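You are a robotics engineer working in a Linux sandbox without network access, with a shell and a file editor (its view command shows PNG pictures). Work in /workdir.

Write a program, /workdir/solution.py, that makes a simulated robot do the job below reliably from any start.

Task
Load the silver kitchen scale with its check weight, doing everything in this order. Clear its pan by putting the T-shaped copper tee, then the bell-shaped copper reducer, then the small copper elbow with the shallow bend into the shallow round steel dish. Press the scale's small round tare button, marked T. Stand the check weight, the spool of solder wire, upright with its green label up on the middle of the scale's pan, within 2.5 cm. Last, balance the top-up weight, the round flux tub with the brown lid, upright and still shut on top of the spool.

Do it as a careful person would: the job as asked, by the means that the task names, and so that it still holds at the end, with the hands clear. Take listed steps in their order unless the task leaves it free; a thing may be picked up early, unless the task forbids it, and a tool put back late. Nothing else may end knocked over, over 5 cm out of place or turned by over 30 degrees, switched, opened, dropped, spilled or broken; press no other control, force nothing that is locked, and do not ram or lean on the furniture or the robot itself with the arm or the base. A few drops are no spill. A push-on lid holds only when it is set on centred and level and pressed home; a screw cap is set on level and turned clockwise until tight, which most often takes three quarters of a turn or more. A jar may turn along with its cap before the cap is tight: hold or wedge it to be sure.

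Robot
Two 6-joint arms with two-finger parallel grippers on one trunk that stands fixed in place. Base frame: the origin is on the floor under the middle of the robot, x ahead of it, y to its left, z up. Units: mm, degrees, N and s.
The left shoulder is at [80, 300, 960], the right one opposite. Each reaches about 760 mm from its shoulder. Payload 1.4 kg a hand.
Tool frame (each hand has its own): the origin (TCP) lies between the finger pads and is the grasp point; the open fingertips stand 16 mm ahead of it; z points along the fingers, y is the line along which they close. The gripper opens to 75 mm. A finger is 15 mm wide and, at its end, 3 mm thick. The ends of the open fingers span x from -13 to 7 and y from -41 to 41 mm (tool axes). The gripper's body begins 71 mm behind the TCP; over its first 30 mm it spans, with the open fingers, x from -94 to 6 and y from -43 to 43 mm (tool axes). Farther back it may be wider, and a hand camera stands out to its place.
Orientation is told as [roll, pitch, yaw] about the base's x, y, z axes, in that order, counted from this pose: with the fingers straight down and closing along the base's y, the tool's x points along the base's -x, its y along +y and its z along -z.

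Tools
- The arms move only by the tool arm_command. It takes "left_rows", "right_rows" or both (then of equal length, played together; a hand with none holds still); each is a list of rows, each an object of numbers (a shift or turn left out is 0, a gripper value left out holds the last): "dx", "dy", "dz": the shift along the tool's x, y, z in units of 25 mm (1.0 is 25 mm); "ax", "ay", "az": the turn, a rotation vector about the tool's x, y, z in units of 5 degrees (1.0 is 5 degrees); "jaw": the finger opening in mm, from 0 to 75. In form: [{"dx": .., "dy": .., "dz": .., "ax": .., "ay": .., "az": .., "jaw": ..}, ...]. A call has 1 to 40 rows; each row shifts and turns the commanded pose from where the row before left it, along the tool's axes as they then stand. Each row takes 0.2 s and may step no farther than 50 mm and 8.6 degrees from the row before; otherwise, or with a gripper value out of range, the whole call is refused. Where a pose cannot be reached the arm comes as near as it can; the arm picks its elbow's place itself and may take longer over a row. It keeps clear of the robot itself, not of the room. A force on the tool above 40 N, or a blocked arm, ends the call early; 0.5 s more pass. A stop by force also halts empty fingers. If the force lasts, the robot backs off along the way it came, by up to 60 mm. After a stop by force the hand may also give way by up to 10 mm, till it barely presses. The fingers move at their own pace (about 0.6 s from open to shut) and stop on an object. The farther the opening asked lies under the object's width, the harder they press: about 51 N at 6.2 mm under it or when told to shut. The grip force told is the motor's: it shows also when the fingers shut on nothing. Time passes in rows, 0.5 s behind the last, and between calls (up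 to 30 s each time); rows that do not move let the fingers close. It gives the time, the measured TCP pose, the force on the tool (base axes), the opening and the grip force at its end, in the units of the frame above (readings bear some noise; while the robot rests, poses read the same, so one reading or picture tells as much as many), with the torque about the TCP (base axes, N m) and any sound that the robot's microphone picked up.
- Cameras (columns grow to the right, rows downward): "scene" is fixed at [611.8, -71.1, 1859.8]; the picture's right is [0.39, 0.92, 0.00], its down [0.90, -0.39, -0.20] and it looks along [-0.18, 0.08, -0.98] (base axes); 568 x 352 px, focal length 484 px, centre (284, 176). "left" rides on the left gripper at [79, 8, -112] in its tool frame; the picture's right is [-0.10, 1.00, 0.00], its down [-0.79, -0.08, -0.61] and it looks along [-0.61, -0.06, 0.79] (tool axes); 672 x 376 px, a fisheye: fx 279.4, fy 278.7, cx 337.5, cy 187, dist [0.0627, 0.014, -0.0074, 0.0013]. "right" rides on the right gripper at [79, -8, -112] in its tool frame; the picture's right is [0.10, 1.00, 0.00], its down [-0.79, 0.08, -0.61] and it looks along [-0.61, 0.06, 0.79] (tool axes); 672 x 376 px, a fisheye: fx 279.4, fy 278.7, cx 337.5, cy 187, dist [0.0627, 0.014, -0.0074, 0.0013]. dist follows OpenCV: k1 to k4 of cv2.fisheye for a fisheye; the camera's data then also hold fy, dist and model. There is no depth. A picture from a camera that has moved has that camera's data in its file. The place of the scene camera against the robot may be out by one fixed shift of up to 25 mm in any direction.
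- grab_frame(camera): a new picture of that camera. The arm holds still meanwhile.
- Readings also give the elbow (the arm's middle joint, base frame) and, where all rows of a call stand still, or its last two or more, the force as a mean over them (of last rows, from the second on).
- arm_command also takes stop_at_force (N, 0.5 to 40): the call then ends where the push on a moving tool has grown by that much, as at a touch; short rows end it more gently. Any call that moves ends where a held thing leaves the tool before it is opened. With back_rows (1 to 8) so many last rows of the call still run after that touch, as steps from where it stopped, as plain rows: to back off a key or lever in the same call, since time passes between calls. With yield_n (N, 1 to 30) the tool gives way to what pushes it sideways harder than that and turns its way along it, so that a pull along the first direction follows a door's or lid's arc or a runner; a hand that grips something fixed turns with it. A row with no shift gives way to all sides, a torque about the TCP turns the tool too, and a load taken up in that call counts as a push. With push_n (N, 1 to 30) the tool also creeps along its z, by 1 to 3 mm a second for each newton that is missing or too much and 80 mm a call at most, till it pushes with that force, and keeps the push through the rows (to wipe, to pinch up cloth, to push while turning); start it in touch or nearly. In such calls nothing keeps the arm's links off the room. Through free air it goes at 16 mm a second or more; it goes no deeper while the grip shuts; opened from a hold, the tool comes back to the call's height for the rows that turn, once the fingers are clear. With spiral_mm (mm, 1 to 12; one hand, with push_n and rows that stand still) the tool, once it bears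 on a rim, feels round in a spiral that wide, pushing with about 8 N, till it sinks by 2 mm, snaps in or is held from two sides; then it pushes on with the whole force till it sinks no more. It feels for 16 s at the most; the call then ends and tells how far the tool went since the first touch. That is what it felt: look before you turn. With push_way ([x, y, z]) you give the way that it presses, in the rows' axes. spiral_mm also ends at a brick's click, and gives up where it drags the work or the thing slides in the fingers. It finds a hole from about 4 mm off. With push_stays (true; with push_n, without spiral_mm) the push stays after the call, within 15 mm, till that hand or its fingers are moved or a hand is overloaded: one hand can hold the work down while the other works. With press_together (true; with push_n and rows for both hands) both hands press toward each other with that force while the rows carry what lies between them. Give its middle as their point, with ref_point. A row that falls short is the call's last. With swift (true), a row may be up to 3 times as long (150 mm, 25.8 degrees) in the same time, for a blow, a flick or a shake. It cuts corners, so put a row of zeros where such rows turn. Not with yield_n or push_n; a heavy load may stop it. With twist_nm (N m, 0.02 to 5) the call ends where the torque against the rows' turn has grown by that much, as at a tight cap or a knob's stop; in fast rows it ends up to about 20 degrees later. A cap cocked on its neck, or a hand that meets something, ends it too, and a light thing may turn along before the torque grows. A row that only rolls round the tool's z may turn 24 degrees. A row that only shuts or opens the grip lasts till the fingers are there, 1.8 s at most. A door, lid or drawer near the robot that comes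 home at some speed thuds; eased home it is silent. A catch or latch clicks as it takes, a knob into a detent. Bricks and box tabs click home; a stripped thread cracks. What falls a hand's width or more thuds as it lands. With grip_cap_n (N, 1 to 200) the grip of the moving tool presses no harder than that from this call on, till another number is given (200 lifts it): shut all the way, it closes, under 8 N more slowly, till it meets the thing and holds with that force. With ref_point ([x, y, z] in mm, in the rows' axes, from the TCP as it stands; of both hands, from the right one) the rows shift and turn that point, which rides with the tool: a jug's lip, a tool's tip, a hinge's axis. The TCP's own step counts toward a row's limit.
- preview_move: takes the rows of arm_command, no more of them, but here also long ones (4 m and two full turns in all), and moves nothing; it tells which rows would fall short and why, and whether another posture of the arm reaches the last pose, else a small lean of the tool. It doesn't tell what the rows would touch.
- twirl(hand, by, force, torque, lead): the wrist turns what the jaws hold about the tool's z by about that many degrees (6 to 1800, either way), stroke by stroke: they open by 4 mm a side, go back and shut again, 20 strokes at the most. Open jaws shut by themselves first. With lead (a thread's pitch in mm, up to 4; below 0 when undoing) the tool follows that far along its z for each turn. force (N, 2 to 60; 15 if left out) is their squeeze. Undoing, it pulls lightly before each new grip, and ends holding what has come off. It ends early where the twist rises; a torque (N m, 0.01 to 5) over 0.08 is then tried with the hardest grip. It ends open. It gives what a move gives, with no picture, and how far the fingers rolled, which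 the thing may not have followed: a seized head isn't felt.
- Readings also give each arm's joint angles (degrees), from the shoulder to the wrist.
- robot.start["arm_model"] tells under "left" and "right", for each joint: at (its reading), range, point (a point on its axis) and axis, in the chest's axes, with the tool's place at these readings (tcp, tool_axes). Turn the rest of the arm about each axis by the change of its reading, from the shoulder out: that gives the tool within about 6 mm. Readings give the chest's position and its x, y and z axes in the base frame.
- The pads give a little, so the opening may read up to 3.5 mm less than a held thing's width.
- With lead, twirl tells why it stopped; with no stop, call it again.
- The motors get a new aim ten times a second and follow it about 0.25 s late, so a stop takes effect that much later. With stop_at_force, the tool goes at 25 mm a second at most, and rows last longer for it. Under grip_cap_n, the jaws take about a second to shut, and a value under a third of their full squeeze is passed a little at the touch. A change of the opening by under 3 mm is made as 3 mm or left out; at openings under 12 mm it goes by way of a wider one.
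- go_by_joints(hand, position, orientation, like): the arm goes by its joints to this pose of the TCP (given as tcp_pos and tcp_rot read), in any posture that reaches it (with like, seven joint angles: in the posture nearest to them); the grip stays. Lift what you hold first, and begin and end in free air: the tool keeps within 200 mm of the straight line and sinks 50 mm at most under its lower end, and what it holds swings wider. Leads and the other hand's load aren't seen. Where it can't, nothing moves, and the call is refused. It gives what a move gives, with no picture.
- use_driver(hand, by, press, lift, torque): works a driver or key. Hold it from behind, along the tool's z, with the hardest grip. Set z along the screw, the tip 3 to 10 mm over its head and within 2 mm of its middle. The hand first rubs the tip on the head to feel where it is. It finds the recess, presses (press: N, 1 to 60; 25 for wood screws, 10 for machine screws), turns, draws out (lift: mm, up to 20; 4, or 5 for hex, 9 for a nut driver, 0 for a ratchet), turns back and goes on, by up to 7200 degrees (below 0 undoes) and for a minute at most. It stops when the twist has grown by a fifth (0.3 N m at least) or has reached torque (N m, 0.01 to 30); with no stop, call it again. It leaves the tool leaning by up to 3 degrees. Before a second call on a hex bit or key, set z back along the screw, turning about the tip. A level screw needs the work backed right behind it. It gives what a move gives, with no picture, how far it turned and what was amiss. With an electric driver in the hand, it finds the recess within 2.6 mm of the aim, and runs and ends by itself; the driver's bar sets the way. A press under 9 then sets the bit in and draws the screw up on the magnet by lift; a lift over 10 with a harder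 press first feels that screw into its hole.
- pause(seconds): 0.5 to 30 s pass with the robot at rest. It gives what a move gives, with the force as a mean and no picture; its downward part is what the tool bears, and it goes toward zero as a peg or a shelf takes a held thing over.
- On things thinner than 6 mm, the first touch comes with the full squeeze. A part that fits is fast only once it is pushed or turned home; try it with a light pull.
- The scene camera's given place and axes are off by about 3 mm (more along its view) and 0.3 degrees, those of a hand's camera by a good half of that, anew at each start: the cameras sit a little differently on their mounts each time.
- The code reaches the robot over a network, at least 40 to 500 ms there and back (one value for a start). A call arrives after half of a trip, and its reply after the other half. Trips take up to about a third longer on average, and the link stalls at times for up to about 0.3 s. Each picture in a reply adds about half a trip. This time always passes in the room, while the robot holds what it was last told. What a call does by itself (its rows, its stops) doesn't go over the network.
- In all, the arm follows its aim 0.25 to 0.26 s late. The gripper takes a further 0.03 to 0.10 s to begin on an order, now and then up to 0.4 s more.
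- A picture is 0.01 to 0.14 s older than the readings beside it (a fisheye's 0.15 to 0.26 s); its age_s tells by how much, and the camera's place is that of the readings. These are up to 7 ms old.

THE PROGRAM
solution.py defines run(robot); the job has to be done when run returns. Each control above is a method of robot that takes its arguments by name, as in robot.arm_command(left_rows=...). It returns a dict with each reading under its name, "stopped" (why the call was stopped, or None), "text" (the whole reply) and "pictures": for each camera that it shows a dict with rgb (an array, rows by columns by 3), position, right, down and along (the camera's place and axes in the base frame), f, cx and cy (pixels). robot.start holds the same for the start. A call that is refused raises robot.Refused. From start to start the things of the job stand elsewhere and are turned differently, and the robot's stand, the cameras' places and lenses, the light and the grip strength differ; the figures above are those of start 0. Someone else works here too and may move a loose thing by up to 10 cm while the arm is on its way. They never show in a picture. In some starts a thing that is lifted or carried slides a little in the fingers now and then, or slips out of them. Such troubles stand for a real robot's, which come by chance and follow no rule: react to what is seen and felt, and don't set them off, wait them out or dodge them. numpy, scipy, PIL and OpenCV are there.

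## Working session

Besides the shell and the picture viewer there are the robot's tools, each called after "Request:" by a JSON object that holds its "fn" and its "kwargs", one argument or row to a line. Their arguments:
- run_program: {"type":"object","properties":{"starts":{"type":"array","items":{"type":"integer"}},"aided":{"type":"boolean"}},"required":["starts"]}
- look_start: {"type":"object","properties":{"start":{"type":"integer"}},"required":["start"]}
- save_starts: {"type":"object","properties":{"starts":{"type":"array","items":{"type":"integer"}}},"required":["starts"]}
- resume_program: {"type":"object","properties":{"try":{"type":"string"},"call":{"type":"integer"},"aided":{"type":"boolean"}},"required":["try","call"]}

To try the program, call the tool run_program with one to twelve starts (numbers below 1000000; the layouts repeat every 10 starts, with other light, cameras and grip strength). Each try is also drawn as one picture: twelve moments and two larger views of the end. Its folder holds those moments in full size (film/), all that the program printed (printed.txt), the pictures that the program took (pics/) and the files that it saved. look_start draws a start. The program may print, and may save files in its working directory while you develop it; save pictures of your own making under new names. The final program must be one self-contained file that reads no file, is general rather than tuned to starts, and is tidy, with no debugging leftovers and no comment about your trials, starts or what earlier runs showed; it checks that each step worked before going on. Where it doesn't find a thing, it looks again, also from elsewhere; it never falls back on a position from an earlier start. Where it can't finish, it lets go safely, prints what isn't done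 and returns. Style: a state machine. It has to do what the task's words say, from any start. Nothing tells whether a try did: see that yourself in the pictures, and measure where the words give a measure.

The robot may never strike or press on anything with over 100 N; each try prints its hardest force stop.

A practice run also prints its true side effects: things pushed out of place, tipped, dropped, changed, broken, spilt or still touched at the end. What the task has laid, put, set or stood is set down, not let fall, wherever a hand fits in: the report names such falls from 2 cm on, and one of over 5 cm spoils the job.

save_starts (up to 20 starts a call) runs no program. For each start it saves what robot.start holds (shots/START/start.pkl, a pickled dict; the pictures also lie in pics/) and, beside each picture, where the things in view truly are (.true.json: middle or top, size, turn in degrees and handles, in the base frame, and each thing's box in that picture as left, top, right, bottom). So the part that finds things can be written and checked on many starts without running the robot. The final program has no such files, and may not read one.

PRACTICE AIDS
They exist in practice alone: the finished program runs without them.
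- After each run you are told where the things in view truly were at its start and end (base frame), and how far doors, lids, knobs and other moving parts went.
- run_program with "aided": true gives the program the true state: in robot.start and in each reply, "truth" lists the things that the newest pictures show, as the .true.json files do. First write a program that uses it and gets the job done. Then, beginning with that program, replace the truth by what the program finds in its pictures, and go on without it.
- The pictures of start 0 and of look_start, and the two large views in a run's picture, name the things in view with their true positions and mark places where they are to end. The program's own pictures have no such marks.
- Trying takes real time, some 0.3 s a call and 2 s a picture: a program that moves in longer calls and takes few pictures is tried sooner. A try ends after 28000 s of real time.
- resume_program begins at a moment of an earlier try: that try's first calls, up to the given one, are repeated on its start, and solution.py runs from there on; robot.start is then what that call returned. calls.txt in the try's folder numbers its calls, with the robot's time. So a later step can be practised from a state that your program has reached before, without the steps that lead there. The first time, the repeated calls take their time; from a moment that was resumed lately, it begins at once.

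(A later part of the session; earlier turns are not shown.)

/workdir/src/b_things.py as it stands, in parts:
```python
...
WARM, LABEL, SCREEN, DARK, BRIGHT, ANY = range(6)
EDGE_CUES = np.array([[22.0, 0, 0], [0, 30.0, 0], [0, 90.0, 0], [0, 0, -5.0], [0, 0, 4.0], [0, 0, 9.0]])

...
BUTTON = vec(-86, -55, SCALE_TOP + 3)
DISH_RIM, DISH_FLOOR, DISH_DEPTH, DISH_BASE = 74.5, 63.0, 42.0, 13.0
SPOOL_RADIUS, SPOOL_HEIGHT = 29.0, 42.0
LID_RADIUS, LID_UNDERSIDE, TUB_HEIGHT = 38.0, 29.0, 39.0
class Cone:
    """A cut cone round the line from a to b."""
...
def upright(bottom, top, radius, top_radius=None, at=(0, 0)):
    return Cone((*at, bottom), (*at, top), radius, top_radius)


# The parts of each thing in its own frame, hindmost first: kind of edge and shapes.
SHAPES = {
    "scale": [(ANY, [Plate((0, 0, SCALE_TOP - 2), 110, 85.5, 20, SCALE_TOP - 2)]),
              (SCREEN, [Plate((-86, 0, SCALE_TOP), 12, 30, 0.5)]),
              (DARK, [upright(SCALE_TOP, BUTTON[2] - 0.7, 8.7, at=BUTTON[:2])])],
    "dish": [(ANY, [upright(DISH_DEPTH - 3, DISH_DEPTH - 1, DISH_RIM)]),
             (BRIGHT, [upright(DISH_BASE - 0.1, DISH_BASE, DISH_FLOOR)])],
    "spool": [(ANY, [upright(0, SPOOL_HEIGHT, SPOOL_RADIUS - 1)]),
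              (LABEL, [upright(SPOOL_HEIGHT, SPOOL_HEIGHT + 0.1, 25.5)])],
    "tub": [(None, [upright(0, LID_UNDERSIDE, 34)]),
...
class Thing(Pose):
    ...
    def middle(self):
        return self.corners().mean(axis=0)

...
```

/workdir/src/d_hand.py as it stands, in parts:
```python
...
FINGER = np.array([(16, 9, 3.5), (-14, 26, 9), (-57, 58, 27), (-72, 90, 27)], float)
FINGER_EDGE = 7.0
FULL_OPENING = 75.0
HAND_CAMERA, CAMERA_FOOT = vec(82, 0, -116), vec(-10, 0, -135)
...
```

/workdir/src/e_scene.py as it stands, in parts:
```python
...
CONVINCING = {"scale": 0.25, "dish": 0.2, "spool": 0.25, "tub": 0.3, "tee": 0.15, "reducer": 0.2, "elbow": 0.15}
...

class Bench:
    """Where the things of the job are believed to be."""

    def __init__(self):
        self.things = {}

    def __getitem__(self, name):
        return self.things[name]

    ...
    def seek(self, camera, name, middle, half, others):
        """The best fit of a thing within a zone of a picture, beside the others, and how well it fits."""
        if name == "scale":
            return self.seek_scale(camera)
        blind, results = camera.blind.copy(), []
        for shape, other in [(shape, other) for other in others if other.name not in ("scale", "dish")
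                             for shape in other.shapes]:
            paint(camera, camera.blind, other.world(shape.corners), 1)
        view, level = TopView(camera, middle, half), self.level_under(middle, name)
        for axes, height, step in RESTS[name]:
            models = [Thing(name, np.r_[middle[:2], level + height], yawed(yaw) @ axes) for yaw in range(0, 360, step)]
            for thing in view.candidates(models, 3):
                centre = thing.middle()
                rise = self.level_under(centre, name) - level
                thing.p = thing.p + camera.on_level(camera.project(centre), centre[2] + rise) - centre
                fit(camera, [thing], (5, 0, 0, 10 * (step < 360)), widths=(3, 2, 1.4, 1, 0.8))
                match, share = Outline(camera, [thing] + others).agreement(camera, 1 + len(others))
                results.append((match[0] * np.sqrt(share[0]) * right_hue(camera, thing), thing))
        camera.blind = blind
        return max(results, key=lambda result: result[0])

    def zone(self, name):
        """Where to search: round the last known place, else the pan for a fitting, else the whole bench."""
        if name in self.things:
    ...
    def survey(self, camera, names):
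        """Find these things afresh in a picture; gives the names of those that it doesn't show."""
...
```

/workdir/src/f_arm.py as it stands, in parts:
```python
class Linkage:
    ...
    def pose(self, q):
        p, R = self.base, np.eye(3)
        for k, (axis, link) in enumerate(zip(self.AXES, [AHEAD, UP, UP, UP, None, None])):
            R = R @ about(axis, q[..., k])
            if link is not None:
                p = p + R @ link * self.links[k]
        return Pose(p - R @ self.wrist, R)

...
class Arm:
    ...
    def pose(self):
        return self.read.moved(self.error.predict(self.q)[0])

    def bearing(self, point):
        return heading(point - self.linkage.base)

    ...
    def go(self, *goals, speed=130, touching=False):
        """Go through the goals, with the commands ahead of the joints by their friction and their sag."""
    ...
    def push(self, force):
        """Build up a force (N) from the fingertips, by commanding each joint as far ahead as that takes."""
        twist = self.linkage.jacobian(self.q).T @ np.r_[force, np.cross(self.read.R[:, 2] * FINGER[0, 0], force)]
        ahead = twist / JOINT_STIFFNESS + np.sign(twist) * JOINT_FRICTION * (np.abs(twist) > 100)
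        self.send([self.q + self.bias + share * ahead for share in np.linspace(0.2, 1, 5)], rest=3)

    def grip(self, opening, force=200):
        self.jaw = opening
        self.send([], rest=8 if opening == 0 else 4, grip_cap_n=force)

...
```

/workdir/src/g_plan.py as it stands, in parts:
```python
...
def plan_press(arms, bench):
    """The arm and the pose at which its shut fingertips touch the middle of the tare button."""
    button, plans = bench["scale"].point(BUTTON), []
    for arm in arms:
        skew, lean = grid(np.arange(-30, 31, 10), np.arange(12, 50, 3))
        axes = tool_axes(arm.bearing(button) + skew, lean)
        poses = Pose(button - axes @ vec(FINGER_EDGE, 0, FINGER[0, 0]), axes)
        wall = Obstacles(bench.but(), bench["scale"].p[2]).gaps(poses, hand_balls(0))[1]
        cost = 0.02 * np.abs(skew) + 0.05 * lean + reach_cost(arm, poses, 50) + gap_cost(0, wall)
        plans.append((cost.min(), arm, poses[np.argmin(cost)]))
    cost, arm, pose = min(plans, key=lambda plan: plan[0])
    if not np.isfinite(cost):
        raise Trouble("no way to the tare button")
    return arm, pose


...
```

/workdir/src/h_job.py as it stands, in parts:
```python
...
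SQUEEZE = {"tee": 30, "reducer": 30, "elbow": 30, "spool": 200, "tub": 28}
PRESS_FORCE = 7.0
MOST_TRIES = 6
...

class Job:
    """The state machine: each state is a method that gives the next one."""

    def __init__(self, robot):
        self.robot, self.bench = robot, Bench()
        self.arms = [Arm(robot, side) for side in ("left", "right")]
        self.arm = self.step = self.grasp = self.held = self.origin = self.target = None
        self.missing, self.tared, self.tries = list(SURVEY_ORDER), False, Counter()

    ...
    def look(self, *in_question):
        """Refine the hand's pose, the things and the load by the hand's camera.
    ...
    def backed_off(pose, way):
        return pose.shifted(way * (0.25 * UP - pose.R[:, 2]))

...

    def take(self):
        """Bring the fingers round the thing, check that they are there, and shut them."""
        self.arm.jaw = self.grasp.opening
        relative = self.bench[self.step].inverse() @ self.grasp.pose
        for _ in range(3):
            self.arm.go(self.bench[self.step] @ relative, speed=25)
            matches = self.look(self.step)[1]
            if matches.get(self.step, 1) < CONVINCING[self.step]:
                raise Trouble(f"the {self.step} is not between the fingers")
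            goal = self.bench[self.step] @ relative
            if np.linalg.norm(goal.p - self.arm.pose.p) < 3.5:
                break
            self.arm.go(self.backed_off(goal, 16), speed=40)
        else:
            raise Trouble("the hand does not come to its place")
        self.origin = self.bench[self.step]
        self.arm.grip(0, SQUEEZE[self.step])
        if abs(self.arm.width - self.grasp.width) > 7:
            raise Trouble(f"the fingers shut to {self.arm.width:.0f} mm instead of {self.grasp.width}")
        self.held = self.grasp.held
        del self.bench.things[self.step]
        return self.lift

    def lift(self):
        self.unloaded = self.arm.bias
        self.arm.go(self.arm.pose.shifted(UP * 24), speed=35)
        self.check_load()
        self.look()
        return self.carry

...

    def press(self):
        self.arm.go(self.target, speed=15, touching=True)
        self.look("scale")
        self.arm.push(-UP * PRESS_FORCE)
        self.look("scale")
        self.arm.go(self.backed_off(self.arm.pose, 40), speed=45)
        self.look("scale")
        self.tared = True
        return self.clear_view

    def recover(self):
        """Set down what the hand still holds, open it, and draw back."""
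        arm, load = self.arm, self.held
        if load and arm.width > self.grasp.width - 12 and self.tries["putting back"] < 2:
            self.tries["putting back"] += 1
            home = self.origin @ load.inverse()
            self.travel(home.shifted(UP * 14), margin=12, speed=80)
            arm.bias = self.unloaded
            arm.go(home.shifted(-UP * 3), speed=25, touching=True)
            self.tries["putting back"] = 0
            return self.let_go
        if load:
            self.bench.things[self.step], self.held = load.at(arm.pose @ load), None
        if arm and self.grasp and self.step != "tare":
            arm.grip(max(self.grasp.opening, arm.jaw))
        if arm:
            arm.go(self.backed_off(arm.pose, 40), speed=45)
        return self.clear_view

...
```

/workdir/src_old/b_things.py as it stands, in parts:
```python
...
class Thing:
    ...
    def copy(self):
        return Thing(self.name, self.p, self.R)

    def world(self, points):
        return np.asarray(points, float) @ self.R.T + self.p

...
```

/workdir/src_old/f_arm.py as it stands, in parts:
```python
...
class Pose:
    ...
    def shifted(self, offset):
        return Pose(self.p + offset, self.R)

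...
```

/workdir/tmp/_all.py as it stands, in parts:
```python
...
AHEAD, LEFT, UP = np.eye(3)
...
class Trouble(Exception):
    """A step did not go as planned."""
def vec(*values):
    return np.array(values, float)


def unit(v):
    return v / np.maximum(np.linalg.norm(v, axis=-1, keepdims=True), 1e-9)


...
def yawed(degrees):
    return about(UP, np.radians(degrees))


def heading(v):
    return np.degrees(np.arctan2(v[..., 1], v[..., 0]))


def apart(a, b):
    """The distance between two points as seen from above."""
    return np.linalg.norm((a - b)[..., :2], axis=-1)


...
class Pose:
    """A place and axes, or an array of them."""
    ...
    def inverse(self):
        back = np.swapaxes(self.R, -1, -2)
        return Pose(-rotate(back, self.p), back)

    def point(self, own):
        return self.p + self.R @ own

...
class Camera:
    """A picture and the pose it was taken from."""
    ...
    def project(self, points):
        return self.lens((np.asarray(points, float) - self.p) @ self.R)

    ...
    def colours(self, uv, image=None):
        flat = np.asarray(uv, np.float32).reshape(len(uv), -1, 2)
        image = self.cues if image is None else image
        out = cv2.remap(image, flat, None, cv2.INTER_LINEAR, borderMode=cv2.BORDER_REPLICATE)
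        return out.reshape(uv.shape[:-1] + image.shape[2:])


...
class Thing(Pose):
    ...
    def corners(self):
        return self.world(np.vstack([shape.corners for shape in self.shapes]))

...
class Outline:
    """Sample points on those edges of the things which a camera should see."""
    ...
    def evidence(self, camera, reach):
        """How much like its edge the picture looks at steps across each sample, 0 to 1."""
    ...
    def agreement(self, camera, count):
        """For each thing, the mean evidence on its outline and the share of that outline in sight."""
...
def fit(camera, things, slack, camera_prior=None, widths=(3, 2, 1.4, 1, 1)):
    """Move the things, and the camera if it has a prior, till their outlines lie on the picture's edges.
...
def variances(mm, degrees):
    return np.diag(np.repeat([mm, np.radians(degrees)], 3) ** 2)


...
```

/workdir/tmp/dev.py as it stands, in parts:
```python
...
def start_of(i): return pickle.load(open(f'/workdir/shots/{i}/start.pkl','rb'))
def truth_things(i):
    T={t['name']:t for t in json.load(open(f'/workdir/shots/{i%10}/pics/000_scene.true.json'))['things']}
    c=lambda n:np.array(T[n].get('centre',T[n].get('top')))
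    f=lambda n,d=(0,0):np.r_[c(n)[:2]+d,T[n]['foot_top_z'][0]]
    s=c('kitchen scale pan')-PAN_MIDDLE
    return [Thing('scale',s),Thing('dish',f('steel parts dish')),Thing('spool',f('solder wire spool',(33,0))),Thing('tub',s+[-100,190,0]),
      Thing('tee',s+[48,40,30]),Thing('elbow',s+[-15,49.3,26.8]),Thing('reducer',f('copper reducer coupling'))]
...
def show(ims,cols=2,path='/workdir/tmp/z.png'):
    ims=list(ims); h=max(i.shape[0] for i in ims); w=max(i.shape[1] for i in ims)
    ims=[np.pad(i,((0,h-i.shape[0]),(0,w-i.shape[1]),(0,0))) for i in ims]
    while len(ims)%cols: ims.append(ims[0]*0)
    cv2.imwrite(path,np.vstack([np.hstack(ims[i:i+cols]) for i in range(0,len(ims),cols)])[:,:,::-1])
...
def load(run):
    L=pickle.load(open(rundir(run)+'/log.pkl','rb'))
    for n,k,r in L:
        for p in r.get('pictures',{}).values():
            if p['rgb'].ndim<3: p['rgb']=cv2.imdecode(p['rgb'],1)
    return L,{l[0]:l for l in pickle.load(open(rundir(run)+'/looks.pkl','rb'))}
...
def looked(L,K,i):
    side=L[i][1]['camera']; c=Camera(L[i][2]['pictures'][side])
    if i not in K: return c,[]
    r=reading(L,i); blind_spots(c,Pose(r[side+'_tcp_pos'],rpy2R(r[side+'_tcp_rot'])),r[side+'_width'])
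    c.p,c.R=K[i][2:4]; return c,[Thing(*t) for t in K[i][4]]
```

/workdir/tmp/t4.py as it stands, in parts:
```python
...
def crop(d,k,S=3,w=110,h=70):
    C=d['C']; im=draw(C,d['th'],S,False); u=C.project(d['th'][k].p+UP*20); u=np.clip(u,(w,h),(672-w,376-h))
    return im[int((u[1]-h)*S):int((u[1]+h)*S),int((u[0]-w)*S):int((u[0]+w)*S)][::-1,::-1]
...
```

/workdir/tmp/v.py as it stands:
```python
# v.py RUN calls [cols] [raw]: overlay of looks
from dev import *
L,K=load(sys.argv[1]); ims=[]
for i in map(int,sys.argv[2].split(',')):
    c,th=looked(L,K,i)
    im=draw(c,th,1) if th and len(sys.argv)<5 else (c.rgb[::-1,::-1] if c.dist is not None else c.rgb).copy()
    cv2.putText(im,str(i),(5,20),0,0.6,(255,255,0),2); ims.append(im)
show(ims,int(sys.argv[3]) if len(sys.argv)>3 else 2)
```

Request:
{"fn": "run_program", "kwargs": {
  "starts": [0],
  "aided": true
}}

```text
start 0: the program ran to its end; ended at 287 s after 130 calls; force stops 0; side effects: none; picture: runs/007_start0/film.png
truly, at the start (base frame, mm): copper tee middle [608.0, 67.0, 919.0], turned 90.0 degrees; steel parts dish middle [646.0, 214.0, 911.0], turned 170.0 degrees; copper reducer coupling middle [619.0, -33.0, 942.0], turned -18.0 degrees; shallow copper elbow middle [545.0, 75.0, 917.0], turned 90.0 degrees; kitchen scale tare button middle [474.0, -35.0, 909.0], slid to -0.0 (shut 0.0, open 2.0); solder wire spool middle [556.0, -214.0, 911.0], turned 90.0 degrees; kitchen scale pan top [578.0, 20.0, 908.0], turned -90.0 degrees; flux tub middle [460.0, 210.0, 908.0], turned 90.0 degrees; flux tub lid middle [460.0, 210.0, 924.0], turned 90.0 degrees; eighth bend of the thin copper strip middle [420.0, 541.0, 890.0], turned to -0.0 degrees (shut 0.0, open 70.0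); seventh bend of the thin copper strip middle [457.0, 542.0, 890.0], turned to -0.0 degrees (shut 0.0, open 70.0); sixth bend of the thin copper strip middle [493.0, 542.0, 890.0], turned to -0.0 degrees (shut 0.0, open 70.0); fifth bend of the thin copper strip middle [529.0, 543.0, 890.0], turned to -0.0 degrees (shut 0.0, open 70.0); thin copper strip middle [565.0, 543.0, 890.0], turned 90.0 degrees; kitchen scale middle [560.0, 20.0, 899.0], turned -90.0 degrees; fourth bend of the thin copper strip middle [601.0, 544.0, 890.0], turned to -0.0 degrees (shut 0.0, open 70.0)
truly, at the end (base frame, mm): copper tee middle [666.0, 235.0, 915.0], turned 84.0 degrees; steel parts dish middle [646.0, 214.0, 911.0], turned 170.0 degrees; copper reducer coupling middle [639.0, 193.0, 938.0], turned 43.0 degrees; shallow copper elbow middle [614.0, 223.0, 913.0], turned 58.0 degrees; kitchen scale tare button middle [474.0, -35.0, 909.0], slid to -0.0 (shut 0.0, open 2.0); solder wire spool middle [556.0, -214.0, 911.0], turned 90.0 degrees; kitchen scale pan top [578.0, 20.0, 908.0], turned -90.0 degrees; flux tub middle [460.0, 210.0, 908.0], turned 90.0 degrees; eighth bend of the thin copper strip middle [420.0, 541.0, 890.0], turned to -0.0 degrees (shut 0.0, open 70.0); seventh bend of the thin copper strip middle [457.0, 542.0, 890.0], turned to -0.0 degrees (shut 0.0, open 70.0); sixth bend of the thin copper strip middle [493.0, 542.0, 890.0], turned to -0.0 degrees (shut 0.0, open 70.0); flux tub lid middle [460.0, 210.0, 924.0], turned 90.0 degrees; fifth bend of the thin copper strip middle [529.0, 543.0, 890.0], turned to -0.0 degrees (shut 0.0, open 70.0); thin copper strip middle [565.0, 543.0, 890.0], turned 90.0 degrees; fourth bend of the thin copper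 strip middle [601.0, 544.0, 890.0], turned to -0.0 degrees (shut 0.0, open 70.0); third bend of the thin copper strip middle [637.0, 544.0, 890.0], turned to -0.0 degrees (shut 0.0, open 70.0)
truly, parts that move: kitchen scale tare button slides from 0 (shut) to 2 (open) mm: -0 at the start, -0 to 2 on the way, -0 at the end; eighth bend of the thin copper strip turns from 0 (shut) to 70 (open) degrees: -0 at the start, -0 to -0 on the way, -0 at the end; seventh bend of the thin copper strip turns from 0 (shut) to 70 (open) degrees: -0 at the start, -0 to -0 on the way, -0 at the end; sixth bend of the thin copper strip turns from 0 (shut) to 70 (open) degrees: -0 at the start, -0 to -0 on the way, -0 at the end; fifth bend of the thin copper strip turns from 0 (shut) to 70 (open) degrees: -0 at the start, -0 to -0 on the way, -0 at the end; fourth bend of the thin copper strip turns from 0 (shut) to 70 (open) degrees: -0 at the start, -0 to -0 on the way, -0 at the end; third bend of the thin copper strip turns from 0 (shut) to 70 (open) degrees: -0 at the start, -0 to -0 on the way, -0 at the end; second bend of the thin copper strip turns from 0 (shut) to 70 (open) degrees: -0 at the start, -0 to -0 on the way, -0 at the end
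The spool is not where it was; searching.
The spool is not where it was; searching.
Trouble in approach (spool): lost sight of the spool
The spool is not where it was; searching.
The spool is not where it was; searching.
Trouble in approach (spool): lost sight of the spool
The spool is not where it was; searching.
The spool is not where it was; searching.
Trouble in approach (spool): lost sight of the spool
The spool is not where it was; searching.
The spool is not where it was; searching.
Trouble in approach (spool): lost sight of the spool
The spool is not where it was; searching.
The spool is not where it was; searching.
Trouble in approach (spool): lost sight of the spool
The spool is not where it was; searching.
The spool is not where it was; searching.
Trouble in approach (spool): lost sight of the spool
Not done: stand the spool on the middle of the pan; balance the tub on the spool
```

```bash
cd /workdir; wc -l src/*; head -150 runs/007_start0/dbg.txt | cut -c1-170 | grep -v 'seek' | sed -n '1,34p;78,125p'
```

```text
  148 src/a_geom.py
  151 src/b_things.py
  120 src/c_fit.py
   69 src/d_hand.py
  157 src/e_scene.py
  220 src/f_arm.py
  204 src/g_plan.py
  295 src/h_job.py
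 1364 total
clear_view None None call 0 t 0
    go 1 to [ 276.4  425.  1050.2] miss [-0.6 -0.6  0.6] 0.3 ln15 w75.0 F [ 0.7  0.6 -1. ]
    go 2 to [ 276.4 -425.  1050.2] miss [-1.5  0.2  1. ] 0.3 ln15 w75.0 F [-0.1 -0.2 -2. ]
survey None None call 2 t 7.6
approach tee None call 3 t 7.6
    go 4 to [ 394.4  119.7 1036.1] miss [-0.1  0.8 -1.2] 0.4 ln20 w75.0 F [-2.   1.8 -1.8]
    look 5 s227 err [ 3.4 11.5  0.3] [ 2.   0.2 -0.6] sca51/64 dis71/43 tub57/100 red71/65 tee69/54 elb63/72
    go 6 to [555.9  77.7 988.8] miss [-0.6 -1.2  1. ] 0.6 ln46 w57.9 F [-5.7  3.4 -2.8]
    look 7 s198 err [ 4.8 12.9 -3.4] [ 2.5  0.6 -0.4] sca36/34 dis69/57 spo40/85 red67/61 tee70/51 elb58/69
    go 8 to [584.7  75.9 950. ] miss [-0.5 -0.7  1.5] 0.4 ln46 w57.9 F [-5.6  2.5 -1.3]
    look 9 s142 err [ 4.2 11.  -4.1] [ 2.4  0.6 -0.5] sca38/27 dis61/49 spo27/51 red65/54 tee59/48 elb49/71
take tee left call 9 t 31.7
    go 10 to [600.9  76.3 927.4] miss [-0.4  0.2  0.2] 0.2 ln46 w57.9 F [-5.4  2.8 -0.8]
    look 11 s105 err [ 4.7 11.1 -4. ] [ 2.4  0.6 -0.6] sca38/21 dis59/37 spo35/34 red65/46 tee40/34 elb49/68
    grip 12 (0, 30) 38.7 29.9
lift tee left call 12 t 40.3
    go 13 to [604.1  74.6 953.9] miss [-0.6  0.4 -1.1] 0.3 ln46 w38.7 F [-1.3  1.3 -1.5]
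    look 14 s137 err [ 4.7 11.8 -4.7] [ 2.5  0.5 -0.4] sca35/24 dis64/51 spo33/34 red68/58 elb56/54 tee64/29d4
carry tee left call 14 t 42.3
    go 15 to [656.7 247.3 958.8] miss [-0.6  0.6 -2.9] 0.6 ln46 w38.7 F [-6.2 -0.4 -3.2]
    look 16 s82 err [ 4.3  9.7 -4.2] [ 1.5  0.6 -0.4] sca30/16 dis57/64 red47/29 tee57/31
set_down tee left call 16 t 47.2
    go 17 to [656.2 247.9 923.1] miss [ 3.5 -0.6  2.1] 0.9 ln47 w38.7 F [ 2.3 -0.7  2.5]
    look 18 s54 err [ 4.2  9.6 -4.7] [ 1.6  0.6 -0.3] sca36/13 dis64/48 red45/21 tee16/15d2
    go 19 to [659.8 247.2 922.7] miss [ 2.  -0.5  1.7] 0.7 ln47 w38.7 F [1. 0. 3.]
let_go tee left call 19 t 52.4
    grip 20 (46.7,) 46.7 0.1
    go 21 to [631.6 251.2 959.6] miss [ 1.  -0.4 -6.3] 0.6 ln46 w46.7 F [ 5.8 -0.7  0.6]
    look 22 s118 err [ 4.   9.7 -5. ] [ 1.5  0.8 -0.4] sca38/20 dis64/53 red63/52 elb87/18 tee42/49
clear_view tee left call 22 t 56.4
    go 23 to [ 276.4  425.  1050.2] miss [-1.5  1.3  1.5] 0.5 ln15 w46.7 F [ 0.7 -0.8 -0.8]
survey tee None call 23 t 62.4
approach reducer None call 24 t 62.4
    go 25 to [574.6   2.6 986.7] miss [-0.2  0.1  2.2] 0.7 ln52 w62.7 F [-5.1  3.4 -2.4]
let_go elbow left call 57 t 149.6
    grip 58 (26.9,) 26.7 0.1
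    go 59 to [586.  241.4 961.9] miss [ 0.7  1.1 -3.1] 0.5 ln37 w26.9 F [ 5.2 -1.1  1. ]
    look 60 s113 err [ 3.9  9.9 -3.9] [ 1.6  0.7 -0.6] sca40/39 dis62/40 spo32/85 tub88/21 tee44/37 red60/35 elb14/42d2
clear_view elbow left call 60 t 153.4
    go 61 to [ 276.4  425.  1050.2] miss [-1.5  1.1  1.8] 0.5 ln15 w26.9 F [ 0.8 -0.2 -0.9]
survey elbow None call 61 t 159.3
aim tare None call 62 t 159.3
    go 63 to [ 377.9  -91.9 1036.1] miss [ 1.3  0.6 -1.6] 0.4 ln20 w75.0 F [-3.8 -2.4 -3.7]
    look 64 s143 err [-0.6  6.8  1.9] [-1.2 -2.7  0.4] sca46/81 dis58/27 spo47/84 tub74/47 tee16/12 red45/47 elb70/33
    go 65 to [476.  -26.7 979.5] miss [0.3 1.3 0.3] 0.3 ln27 w0.0 F [-3.7 -2.7 -1.5]
    look 66 s124 err [-1.6  9.4  1.3] [-1.1 -2.9  0.4] sca47/91d2 dis76/14 spo43/59 tub69/100 red50/6 elb44/35
    go 67 to [475.2 -30.5 943.5] miss [-2.1  0.5 -3.4] 0.5 ln30 w0.0 F [6.  3.  1.2]
    look 68 s91 err [-0.8  9.8  0.9] [-1.3 -2.8  0.3] sca43/87 dis50/14 spo34/54 tub65/100 elb41/6
press tare right call 68 t 171.8
    go 69 to [474.9 -30.8 929.5] miss [ 0.3 -0.7  1.1] 0.1 ln30 w0.0 F [ 4.   3.3 -0.3]
    look 70 s85 err [-0.5  9.9  1.1] [-1.4 -2.6  0.3] sca43/84 dis46/14 spo33/53 tub59/100
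    ! 71 ['heard: click']
    look 72 s78 err [0.2 9.8 2.4] [-1.2 -2.6  0.3] sca41/81 dis51/14 spo31/56 tub57/100
    go 73 to [456.7 -44.5 970.4] miss [ 0.2 -0.1 -0.3] 0.2 ln29 w0.0 F [ 2.1  1.  -1.3]
    look 74 s125 err [-0.7  9.1  1.2] [-1.2 -2.7  0.4] sca45/89 dis61/15 spo45/86 tub68/100 red71/7 elb38/22
clear_view tare right call 74 t 179.8
    go 75 to [ 276.4 -425.  1050.2] miss [-1.8  0.8 -0.7] 0.2 ln15 w0.0 F [-2.   1.9 -3.2]
survey tare None call 75 t 185.8
approach spool None call 76 t 185.8
    go 77 to [ 542.4 -215.2  977.7] miss [ 0.6 -0.1  1.7] 0.4 ln46 w75.0 F [-5.2 -0.3 -1.3]
    look 78 s94 err [2.5 9.5 3. ] [-1.4 -1.2 -0.7] sca54/60 dis38/28 spo32/88 tee24/7 red62/39
    look 80 s97 err [2.4 9.  2.9] [-1.4 -1.  -0.7] sca54/60 dis40/28 spo32/88 tee25/7 red62/39
recover spool right call 81 t 192.9
    grip 82 (75.0,) 75.0 0.0
    go 83 to [ 516.3 -220.9 1018.6] miss [ 1.6 -0.5  0.1] 0.2 ln46 w75.0 F [ 1.4  0.8 -2.5]
clear_view spool right call 83 t 197.9
    go 84 to [ 276.4 -425.  1050.2] miss [-0.6  0.2 -0.9] 0.4 ln15 w75.0 F [-2.6  2.3 -2.6]
survey spool None call 84 t 202.7
```

```bash
cd /workdir; head -80 runs/007_start0/dbg.txt | cut -c1-170 | grep -v 'seek' | sed -n '35,80p' | grep -v '^    go.*miss \[ *-\?[01]\.. *-\?[01]\.. *-\?[01]\..\]'; grep seek runs/007_start0/dbg.txt | sed -n '22,28p'; cd tmp; python3 v.py 007 18,60,68,72,74,78 2 raw
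```

```text
    look 26 s79 err [ 6.1 12.3 -5.3] [ 2.3 -0.2 -0.2] sca8/10 dis82/15 spo37/83 red67/61
    look 28 s60 err [ 6.2 11.4 -5.9] [ 2.2 -0.2 -0.2] sca37/10 dis69/7 spo24/84 red63/57 elb42/18
take reducer left call 28 t 76.8
    look 30 s61 err [ 6.4 10.5 -5.9] [ 2.2 -0.  -0.2] sca32/11 spo32/77 red66/56 elb59/12
    grip 31 (0, 30) 45.0 29.9
lift reducer left call 31 t 83.8
    go 32 to [618.7 -21.8 955.4] miss [-4.   0.7 -9.2] 1.5 ln50 w45.0 F [-7.8  3.6 -2.6]
    look 33 s45 err [ 6.3 10.9 -5.8] [ 2.3 -0.  -0.2] sca37/9 spo25/84 red72/42
carry reducer left call 33 t 85.7
    go 34 to [633.6 203.  960.4] miss [ 0.5 -3.2  0.5] 0.5 ln51 w45.0 F [-5.4  2.1 -2.8]
    look 35 s92 err [ 3.2 10.5 -3.2] [ 2.3  1.5 -0.4] dis73/48 tee49/34 red61/42
set_down reducer left call 35 t 91.1
    go 36 to [632.  203.7 924.3] miss [ 3.6 -0.8  3.1] 1.0 ln50 w45.0 F [ 2.2 -2.1  2.4]
    look 37 s39 err [ 3.  10.6 -2.9] [ 2.3  1.6 -0.5] sca26/6 dis47/28 red79/26
let_go reducer left call 38 t 96.4
    grip 39 (53.0,) 53.0 0.1
    go 40 to [610.2 186.1 960.8] miss [ 0.1 -1.3 -6.2] 0.6 ln50 w53.0 F [ 5.6 -1.6  0.5]
    look 41 s70 err [ 3.1 12.9 -3.4] [ 2.3  1.6 -0.5] sca21/5 dis62/34 tub63/16 elb69/17 tee55/14 red56/44
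clear_view reducer left call 41 t 100.4
survey reducer None call 42 t 106.7
approach elbow None call 43 t 106.7
    seek scale 0.52 [562.7  29.  891.1] 0 1
    seek dish 0.74 [650.2 222.7 891.1] 0 1
    seek spool 0.67 [ 592.7 -206.7  891.1] 0 1
    seek tub 0.80 [461.9 219.5 891.1] 0 1
    seek reducer 0.55 [643.9 212.1 904.1] 0 1
    seek tee 0.45 [669.7 238.2 916.1] -9 1
    seek elbow 0.54 [616.3 229.2 912.9] -30 1
```

View /workdir/tmp/z.png

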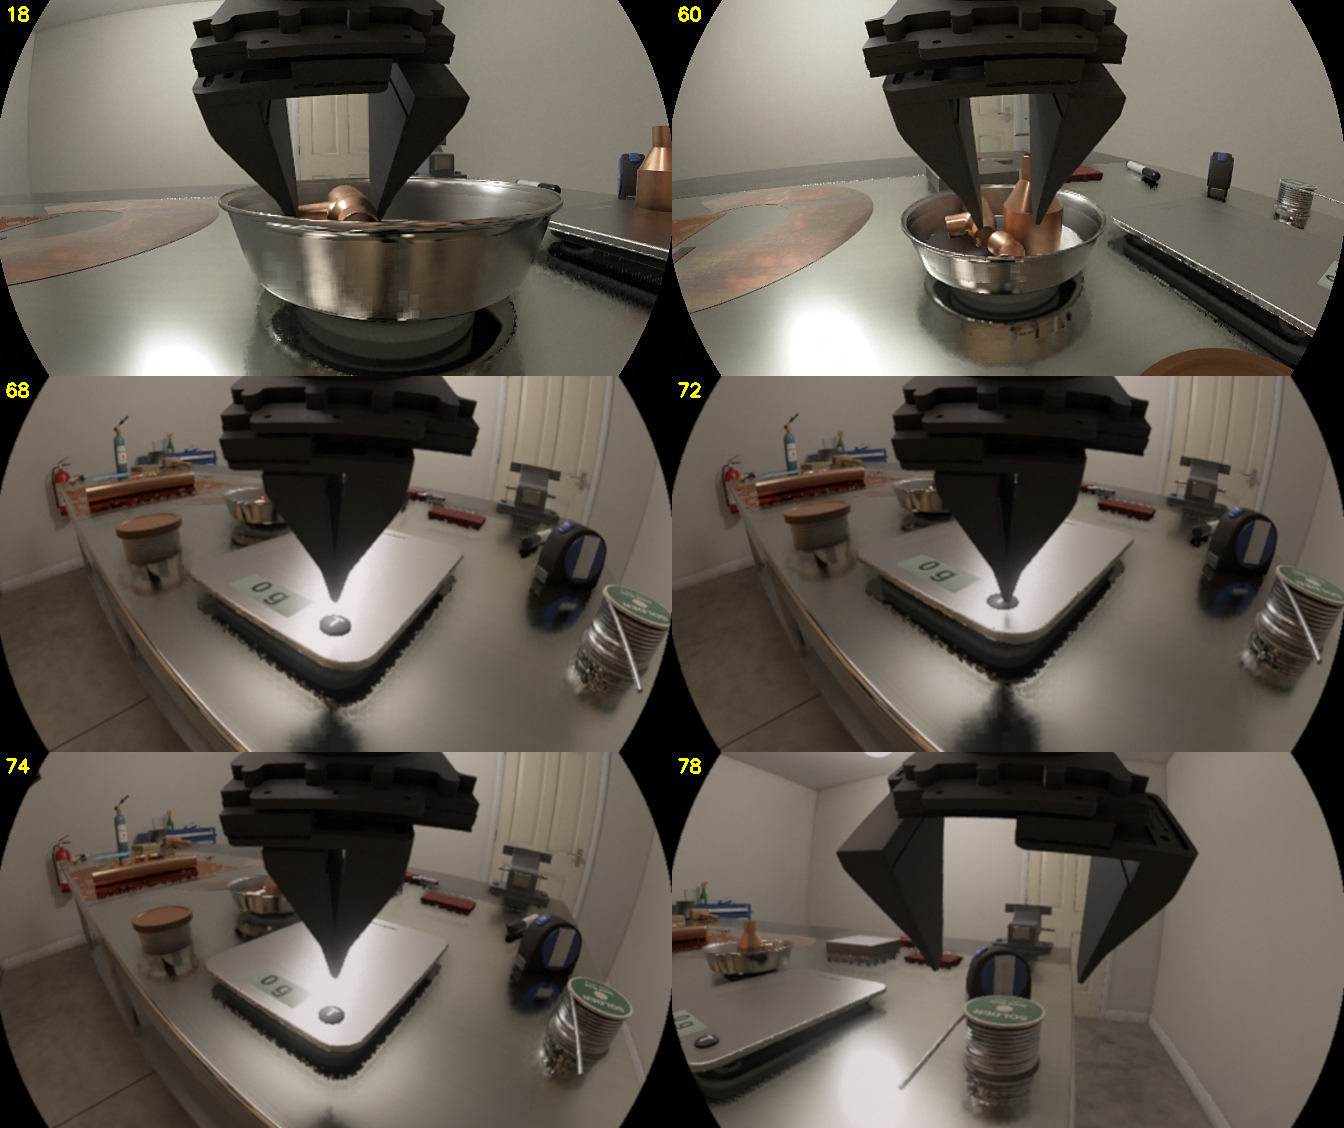

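```bash
cd /workdir/tmp; cat > crop.py <<'E'
# crop.py RUN calls name [cols]
from dev import *
L,K=load(sys.argv[1]); ims=[]
for i in map(int,sys.argv[2].split(',')):
    c,th=looked(L,K,i); t=[t for t in th if t.name==sys.argv[3]][0]; uv=c.project(t.corners()); m=(uv.min(0)+uv.max(0))/2; h=max(np.ptp(uv,axis=0))*0.7
    S=420/(2*h); M=np.array([[-S,0,210+S*m[0]],[0,-S,210+S*m[1]]]); im=cv2.warpAffine(c.rgb,M,(420,420),flags=cv2.INTER_CUBIC)
    o=Outline(c,th); e=o.evidence(c,1)[1].max(1)
    for p,k in zip(o.uv@M[:,:2].T+M[:,2],e): cv2.circle(im,np.int32(p.round()),1,(0,255,0) if k>.35 else (255,0,255),-1)
    cv2.putText(im,str(i),(5,20),0,0.6,(255,255,0),2); ims.append(im)
show(ims,int(sys.argv[4]) if len(sys.argv)>4 else 3)
E
python3 crop.py 007 78,74,30 spool
```

```text
(no output)
```

View /workdir/tmp/z.png

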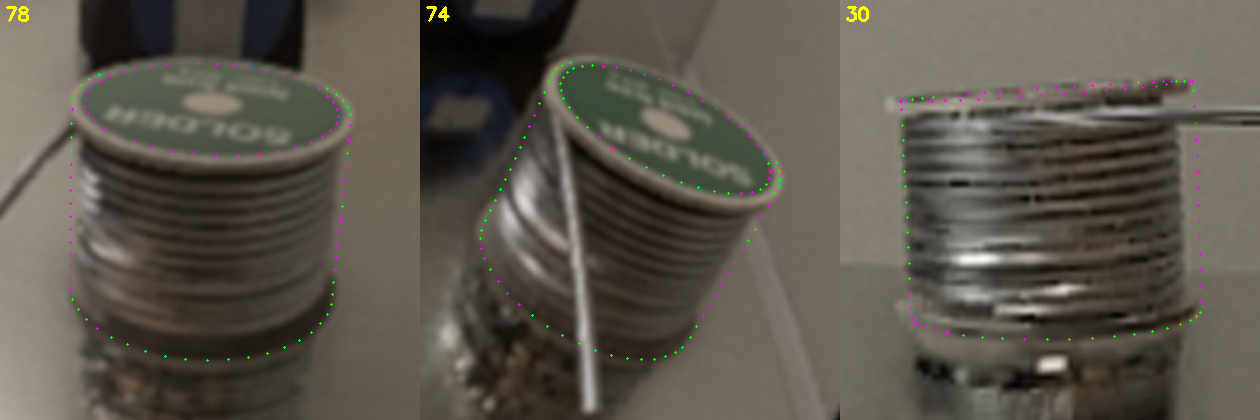

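```bash
cd /workdir; python3 - <<'E'
s=open('src/b_things.py').read()
s=s.replace('''    "spool": [(ANY, [upright(0, SPOOL_HEIGHT, SPOOL_RADIUS - 1)]),
''','''    "spool": [(ANY, [upright(0, 2.5, SPOOL_RADIUS)]), (ANY, [upright(2.5, SPOOL_HEIGHT - 2.5, COIL_RADIUS)]),
              (ANY, [upright(SPOOL_HEIGHT - 2.5, SPOOL_HEIGHT, SPOOL_RADIUS)]),
''')
s=s.replace('SPOOL_RADIUS, SPOOL_HEIGHT = 29.0, 42.0','SPOOL_RADIUS, COIL_RADIUS, SPOOL_HEIGHT = 29.0, 26.3, 42.0')
s=s.replace('[0, 30.0, 0]','[0, 50.0, -1.5]')
open('src/b_things.py','w').write(s)
E
cd tmp; cat > refit.py <<'E'
from dev import *
def refit(runs,name,minshare=.3,maxd=330,verbose=True):
    out=[]
    for run in runs:
        L,K=DATA.setdefault(run,None) or DATA.__setitem__(run,load(run)) or DATA[run]
        for i in K:
            c,th=looked(L,K,i); k=[j for j,t in enumerate(th) if t.name==name]
            if not k or np.linalg.norm(th[k[0]].p-c.p)>maxd: continue
            k=k[0]
            if Outline(c,th).agreement(c,len(th))[1][k]<minshare: continue
            p0=th[k].p.copy()
            fit(c,th,[(3,0,0,3) if t.name==name else (1,0,0,1) for t in th],(Pose(c.p,c.R),variances(1,.3)),(2,1.4,1,1))
            m,s=Outline(c,th).agreement(c,len(th)); out.append(m[k])
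            if verbose: print(f'{i}:{m[k]*100:.0f}/{s[k]*100:.0f}d{np.linalg.norm(th[k].p-p0):.0f}',end=' ')
    if verbose: print()
    return np.array(out)
DATA={}
if __name__=='__main__':
    print(refit(sys.argv[1].split(','),sys.argv[2]).mean().round(3))
E
cat > t8.py <<'E'
from refit import *
L,K=load('007'); DATA['007']=(L,{i:K[i] for i in list(K) if i<82})
for R in (28.3,29,29.7):
  for coil in (25.5,26.3,27):
    for lab in (24.5,25.5):
        SHAPES['spool']=[(ANY,[upright(0,2.5,R)]),(ANY,[upright(2.5,39.5,coil)]),(ANY,[upright(39.5,42,R)]),(LABEL,[upright(42,42.1,lab)])]
        print(R,coil,lab,(refit(['007'],'spool',verbose=False)*100).astype(int))
E
python3 t8.py
```

```text
28.3 25.5 24.5 [43 49 46 63 57 58 56 64 53 53]
28.3 25.5 25.5 [44 50 45 61 58 59 57 64 53 54]
28.3 26.3 24.5 [44 50 46 61 54 54 52 62 52 52]
28.3 26.3 25.5 [44 50 45 60 55 56 54 64 53 53]
28.3 27 24.5 [44 50 45 58 50 48 47 60 48 47]
28.3 27 25.5 [44 50 45 57 52 51 49 61 50 50]
29 25.5 24.5 [43 48 44 63 57 58 56 63 52 52]
29 25.5 25.5 [43 48 44 64 60 59 57 64 52 53]
29 26.3 24.5 [43 48 44 61 55 54 53 62 52 52]
29 26.3 25.5 [43 48 44 63 58 57 55 63 52 53]
29 27 24.5 [43 49 44 58 52 50 48 60 47 46]
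29 27 25.5 [43 48 44 60 53 53 50 62 50 51]
29.7 25.5 24.5 [42 42 47 42 62 57 57 55 61 49 48]
29.7 25.5 25.5 [42 46 42 63 60 59 57 62 51 51]
29.7 26.3 24.5 [42 47 42 60 55 56 54 60 48 46]
29.7 26.3 25.5 [42 46 42 62 58 57 56 62 51 51]
29.7 27 24.5 [42 46 42 57 52 52 49 59 43 42]
29.7 27 25.5 [42 46 42 59 54 53 52 60 50 49]
```

```bash
cd /workdir; python3 - <<'E'
s=open('src/b_things.py').read()
s=s.replace('29.0, 26.3, 42.0','29.0, 25.4, 42.0')
s=s.replace('''              (ANY, [upright(SPOOL_HEIGHT - 2.5, SPOOL_HEIGHT, SPOOL_RADIUS)]),
''','''              (None, [WIRE_END]), (ANY, [upright(SPOOL_HEIGHT - 2.5, SPOOL_HEIGHT, SPOOL_RADIUS)]),
''')
s=s.replace('''# The parts of each thing''','''WIRE_END = Cone((-10, 26.5, 37.5), (-95, 26.5, 37.5), 1.5)

# The parts of each thing''')
s=s.replace('''        return self.corners().mean(axis=0)''','''        return self.point(np.vstack([shape.corners for kind, shapes in self.parts if kind is not None
                                     for shape in shapes]).mean(axis=0))''')
open('src/b_things.py','w').write(s)
s=open('src/e_scene.py').read()
s=s.replace('''class Bench:''','''def wire_yaw(camera, spool):
    """The yaw of the spool at which its loose end of wire lies on a thin line in the picture."""
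    yaws = np.arange(0, 360, 1.5)
    poses = Pose(np.tile(spool.p, (len(yaws), 1)), yawed(yaws))
    line = np.linspace(WIRE_END.a, WIRE_END.b, 24)[4:-1]
    left, on, right = (camera.colours(camera.project(poses.world(line + side * LEFT)))[..., 2] for side in (-4.5, 0, 4.5))
    ridge = np.maximum(np.minimum(on - left, on - right), np.minimum(left - on, right - on))
    return yaws[np.argmax(np.clip(ridge, -0.03, 0.08).mean(axis=1))]


class Bench:''')
s=s.replace('''        camera.blind = blind
        return max(results, key=lambda result: result[0])''','''        camera.blind = blind
        score, thing = max(results, key=lambda result: result[0])
        if name == "spool":
            thing.R = yawed(wire_yaw(camera, thing))
        return score, thing''')
open('src/e_scene.py','w').write(s)
s=open('src/h_job.py').read()
a=s.index('    def take(self):'); b=s.index('    def lift(self):')
s=s[:a]+'''    def take(self):
        """Bring the fingers round the thing, check that they are there, and shut them."""
        arm, name = self.arm, self.step
        relative = self.bench[name].inverse() @ self.grasp.pose
        for _ in range(5):
            arm.jaw = self.grasp.opening
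            arm.go(self.bench[name] @ relative, speed=25)
            if self.look(name)[1].get(name, 1) < CONVINCING[name]:
                raise Trouble(f"the {name} is not between the fingers")
            goal = self.bench[name] @ relative
            if np.linalg.norm(goal.p - arm.pose.p) < 3.5:
                arm.grip(0, SQUEEZE[name])
                if name != "tub" or not 50 < arm.width < LEAST_CHORD:
                    break
                deeper = chord_depth(arm.width) - chord_depth(self.grasp.width - 1)
                relative = self.bench[name].inverse() @ arm.pose.shifted(deeper * unit(arm.pose.R[:, 2] * (1, 1, 0)))
                arm.grip(FULL_OPENING)
            arm.go(self.backed_off(goal, 16), speed=40)
        else:
            raise Trouble("the hand does not come to its place")
        if abs(arm.width - self.grasp.width) > 7:
            raise Trouble(f"the fingers shut to {arm.width:.0f} mm instead of {self.grasp.width}")
        self.origin, self.held = self.bench.things.pop(name), self.grasp.held
        return self.lift

'''+s[b:]
a=s.index('    def press(self):'); b=s.index('    def recover(self):')
s=s[:a]+'''    def press(self):
        """Rest the fingertips on the button and push, harder on a later try, till it clicks."""
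        self.arm.go(self.target, speed=15, touching=True)
        self.tared = self.arm.heard("click")
        self.look("scale")
        tips = self.arm.pose.point(FINGERTIP)
        if not self.tared and apart(tips, self.bench["scale"].point(BUTTON)) < 5:
            self.arm.push(-UP * (PRESS_FORCE + 2 * self.tries["tare"]))
            self.tared = self.arm.heard("click")
        self.arm.go(self.backed_off(self.arm.pose, 40), speed=45)
        return self.clear_view

'''+s[b:]
s=s.replace('PRESS_FORCE = 7.0','PRESS_FORCE = 5.0\nLEAST_CHORD = 66.0')
s=s.replace('''class Job:''','''def chord_depth(width):
    """How far short of its middle the lid is held at this reading of the opening."""
    return np.sqrt(LID_RADIUS ** 2 - (width / 2 + 0.7) ** 2)


class Job:''')
open('src/h_job.py','w').write(s)
s=open('src/f_arm.py').read()
s=s.replace('''    def bearing(self, point):''','''    def heard(self, sound):
        return any(line.startswith("heard") and sound in line for line in self.reply["text"].splitlines())

    def bearing(self, point):''')
open('src/f_arm.py','w').write(s)
s=open('src/d_hand.py').read()
s=s.replace('FULL_OPENING = 75.0','FINGERTIP = vec(FINGER_EDGE, 0, FINGER[0, 0])\nFULL_OPENING = 75.0')
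open('src/d_hand.py','w').write(s)
s=open('src/g_plan.py').read()
s=s.replace('axes @ vec(FINGER_EDGE, 0, FINGER[0, 0])','axes @ FINGERTIP')
open('src/g_plan.py','w').write(s)
E
cd tmp; cat > t8.py <<'E'
from dev import *
L,K=load('007'); print([k for k in L[71][2] if not k.startswith(('left','right'))], L[71][2].get('heard'))
for i in range(20):
    C=Camera(start_of(i)['pictures']['scene']); B=Bench(); B.things['scale']=truth_things(i)[0]; B.survey(C,['scale','spool']); print(round(heading(B['spool'].R[:,0])),end=' ')
E
python3 t8.py; cd ..; ./build.sh
```

```text
['stopped', 'text', 'clock', 'chest position', 'chest axes', 'heard', 'truth', 'pictures'] click
2 0 0 2 0 0 2 0 0 0 0 0 2 2 0 2 0 0 2 0 
```

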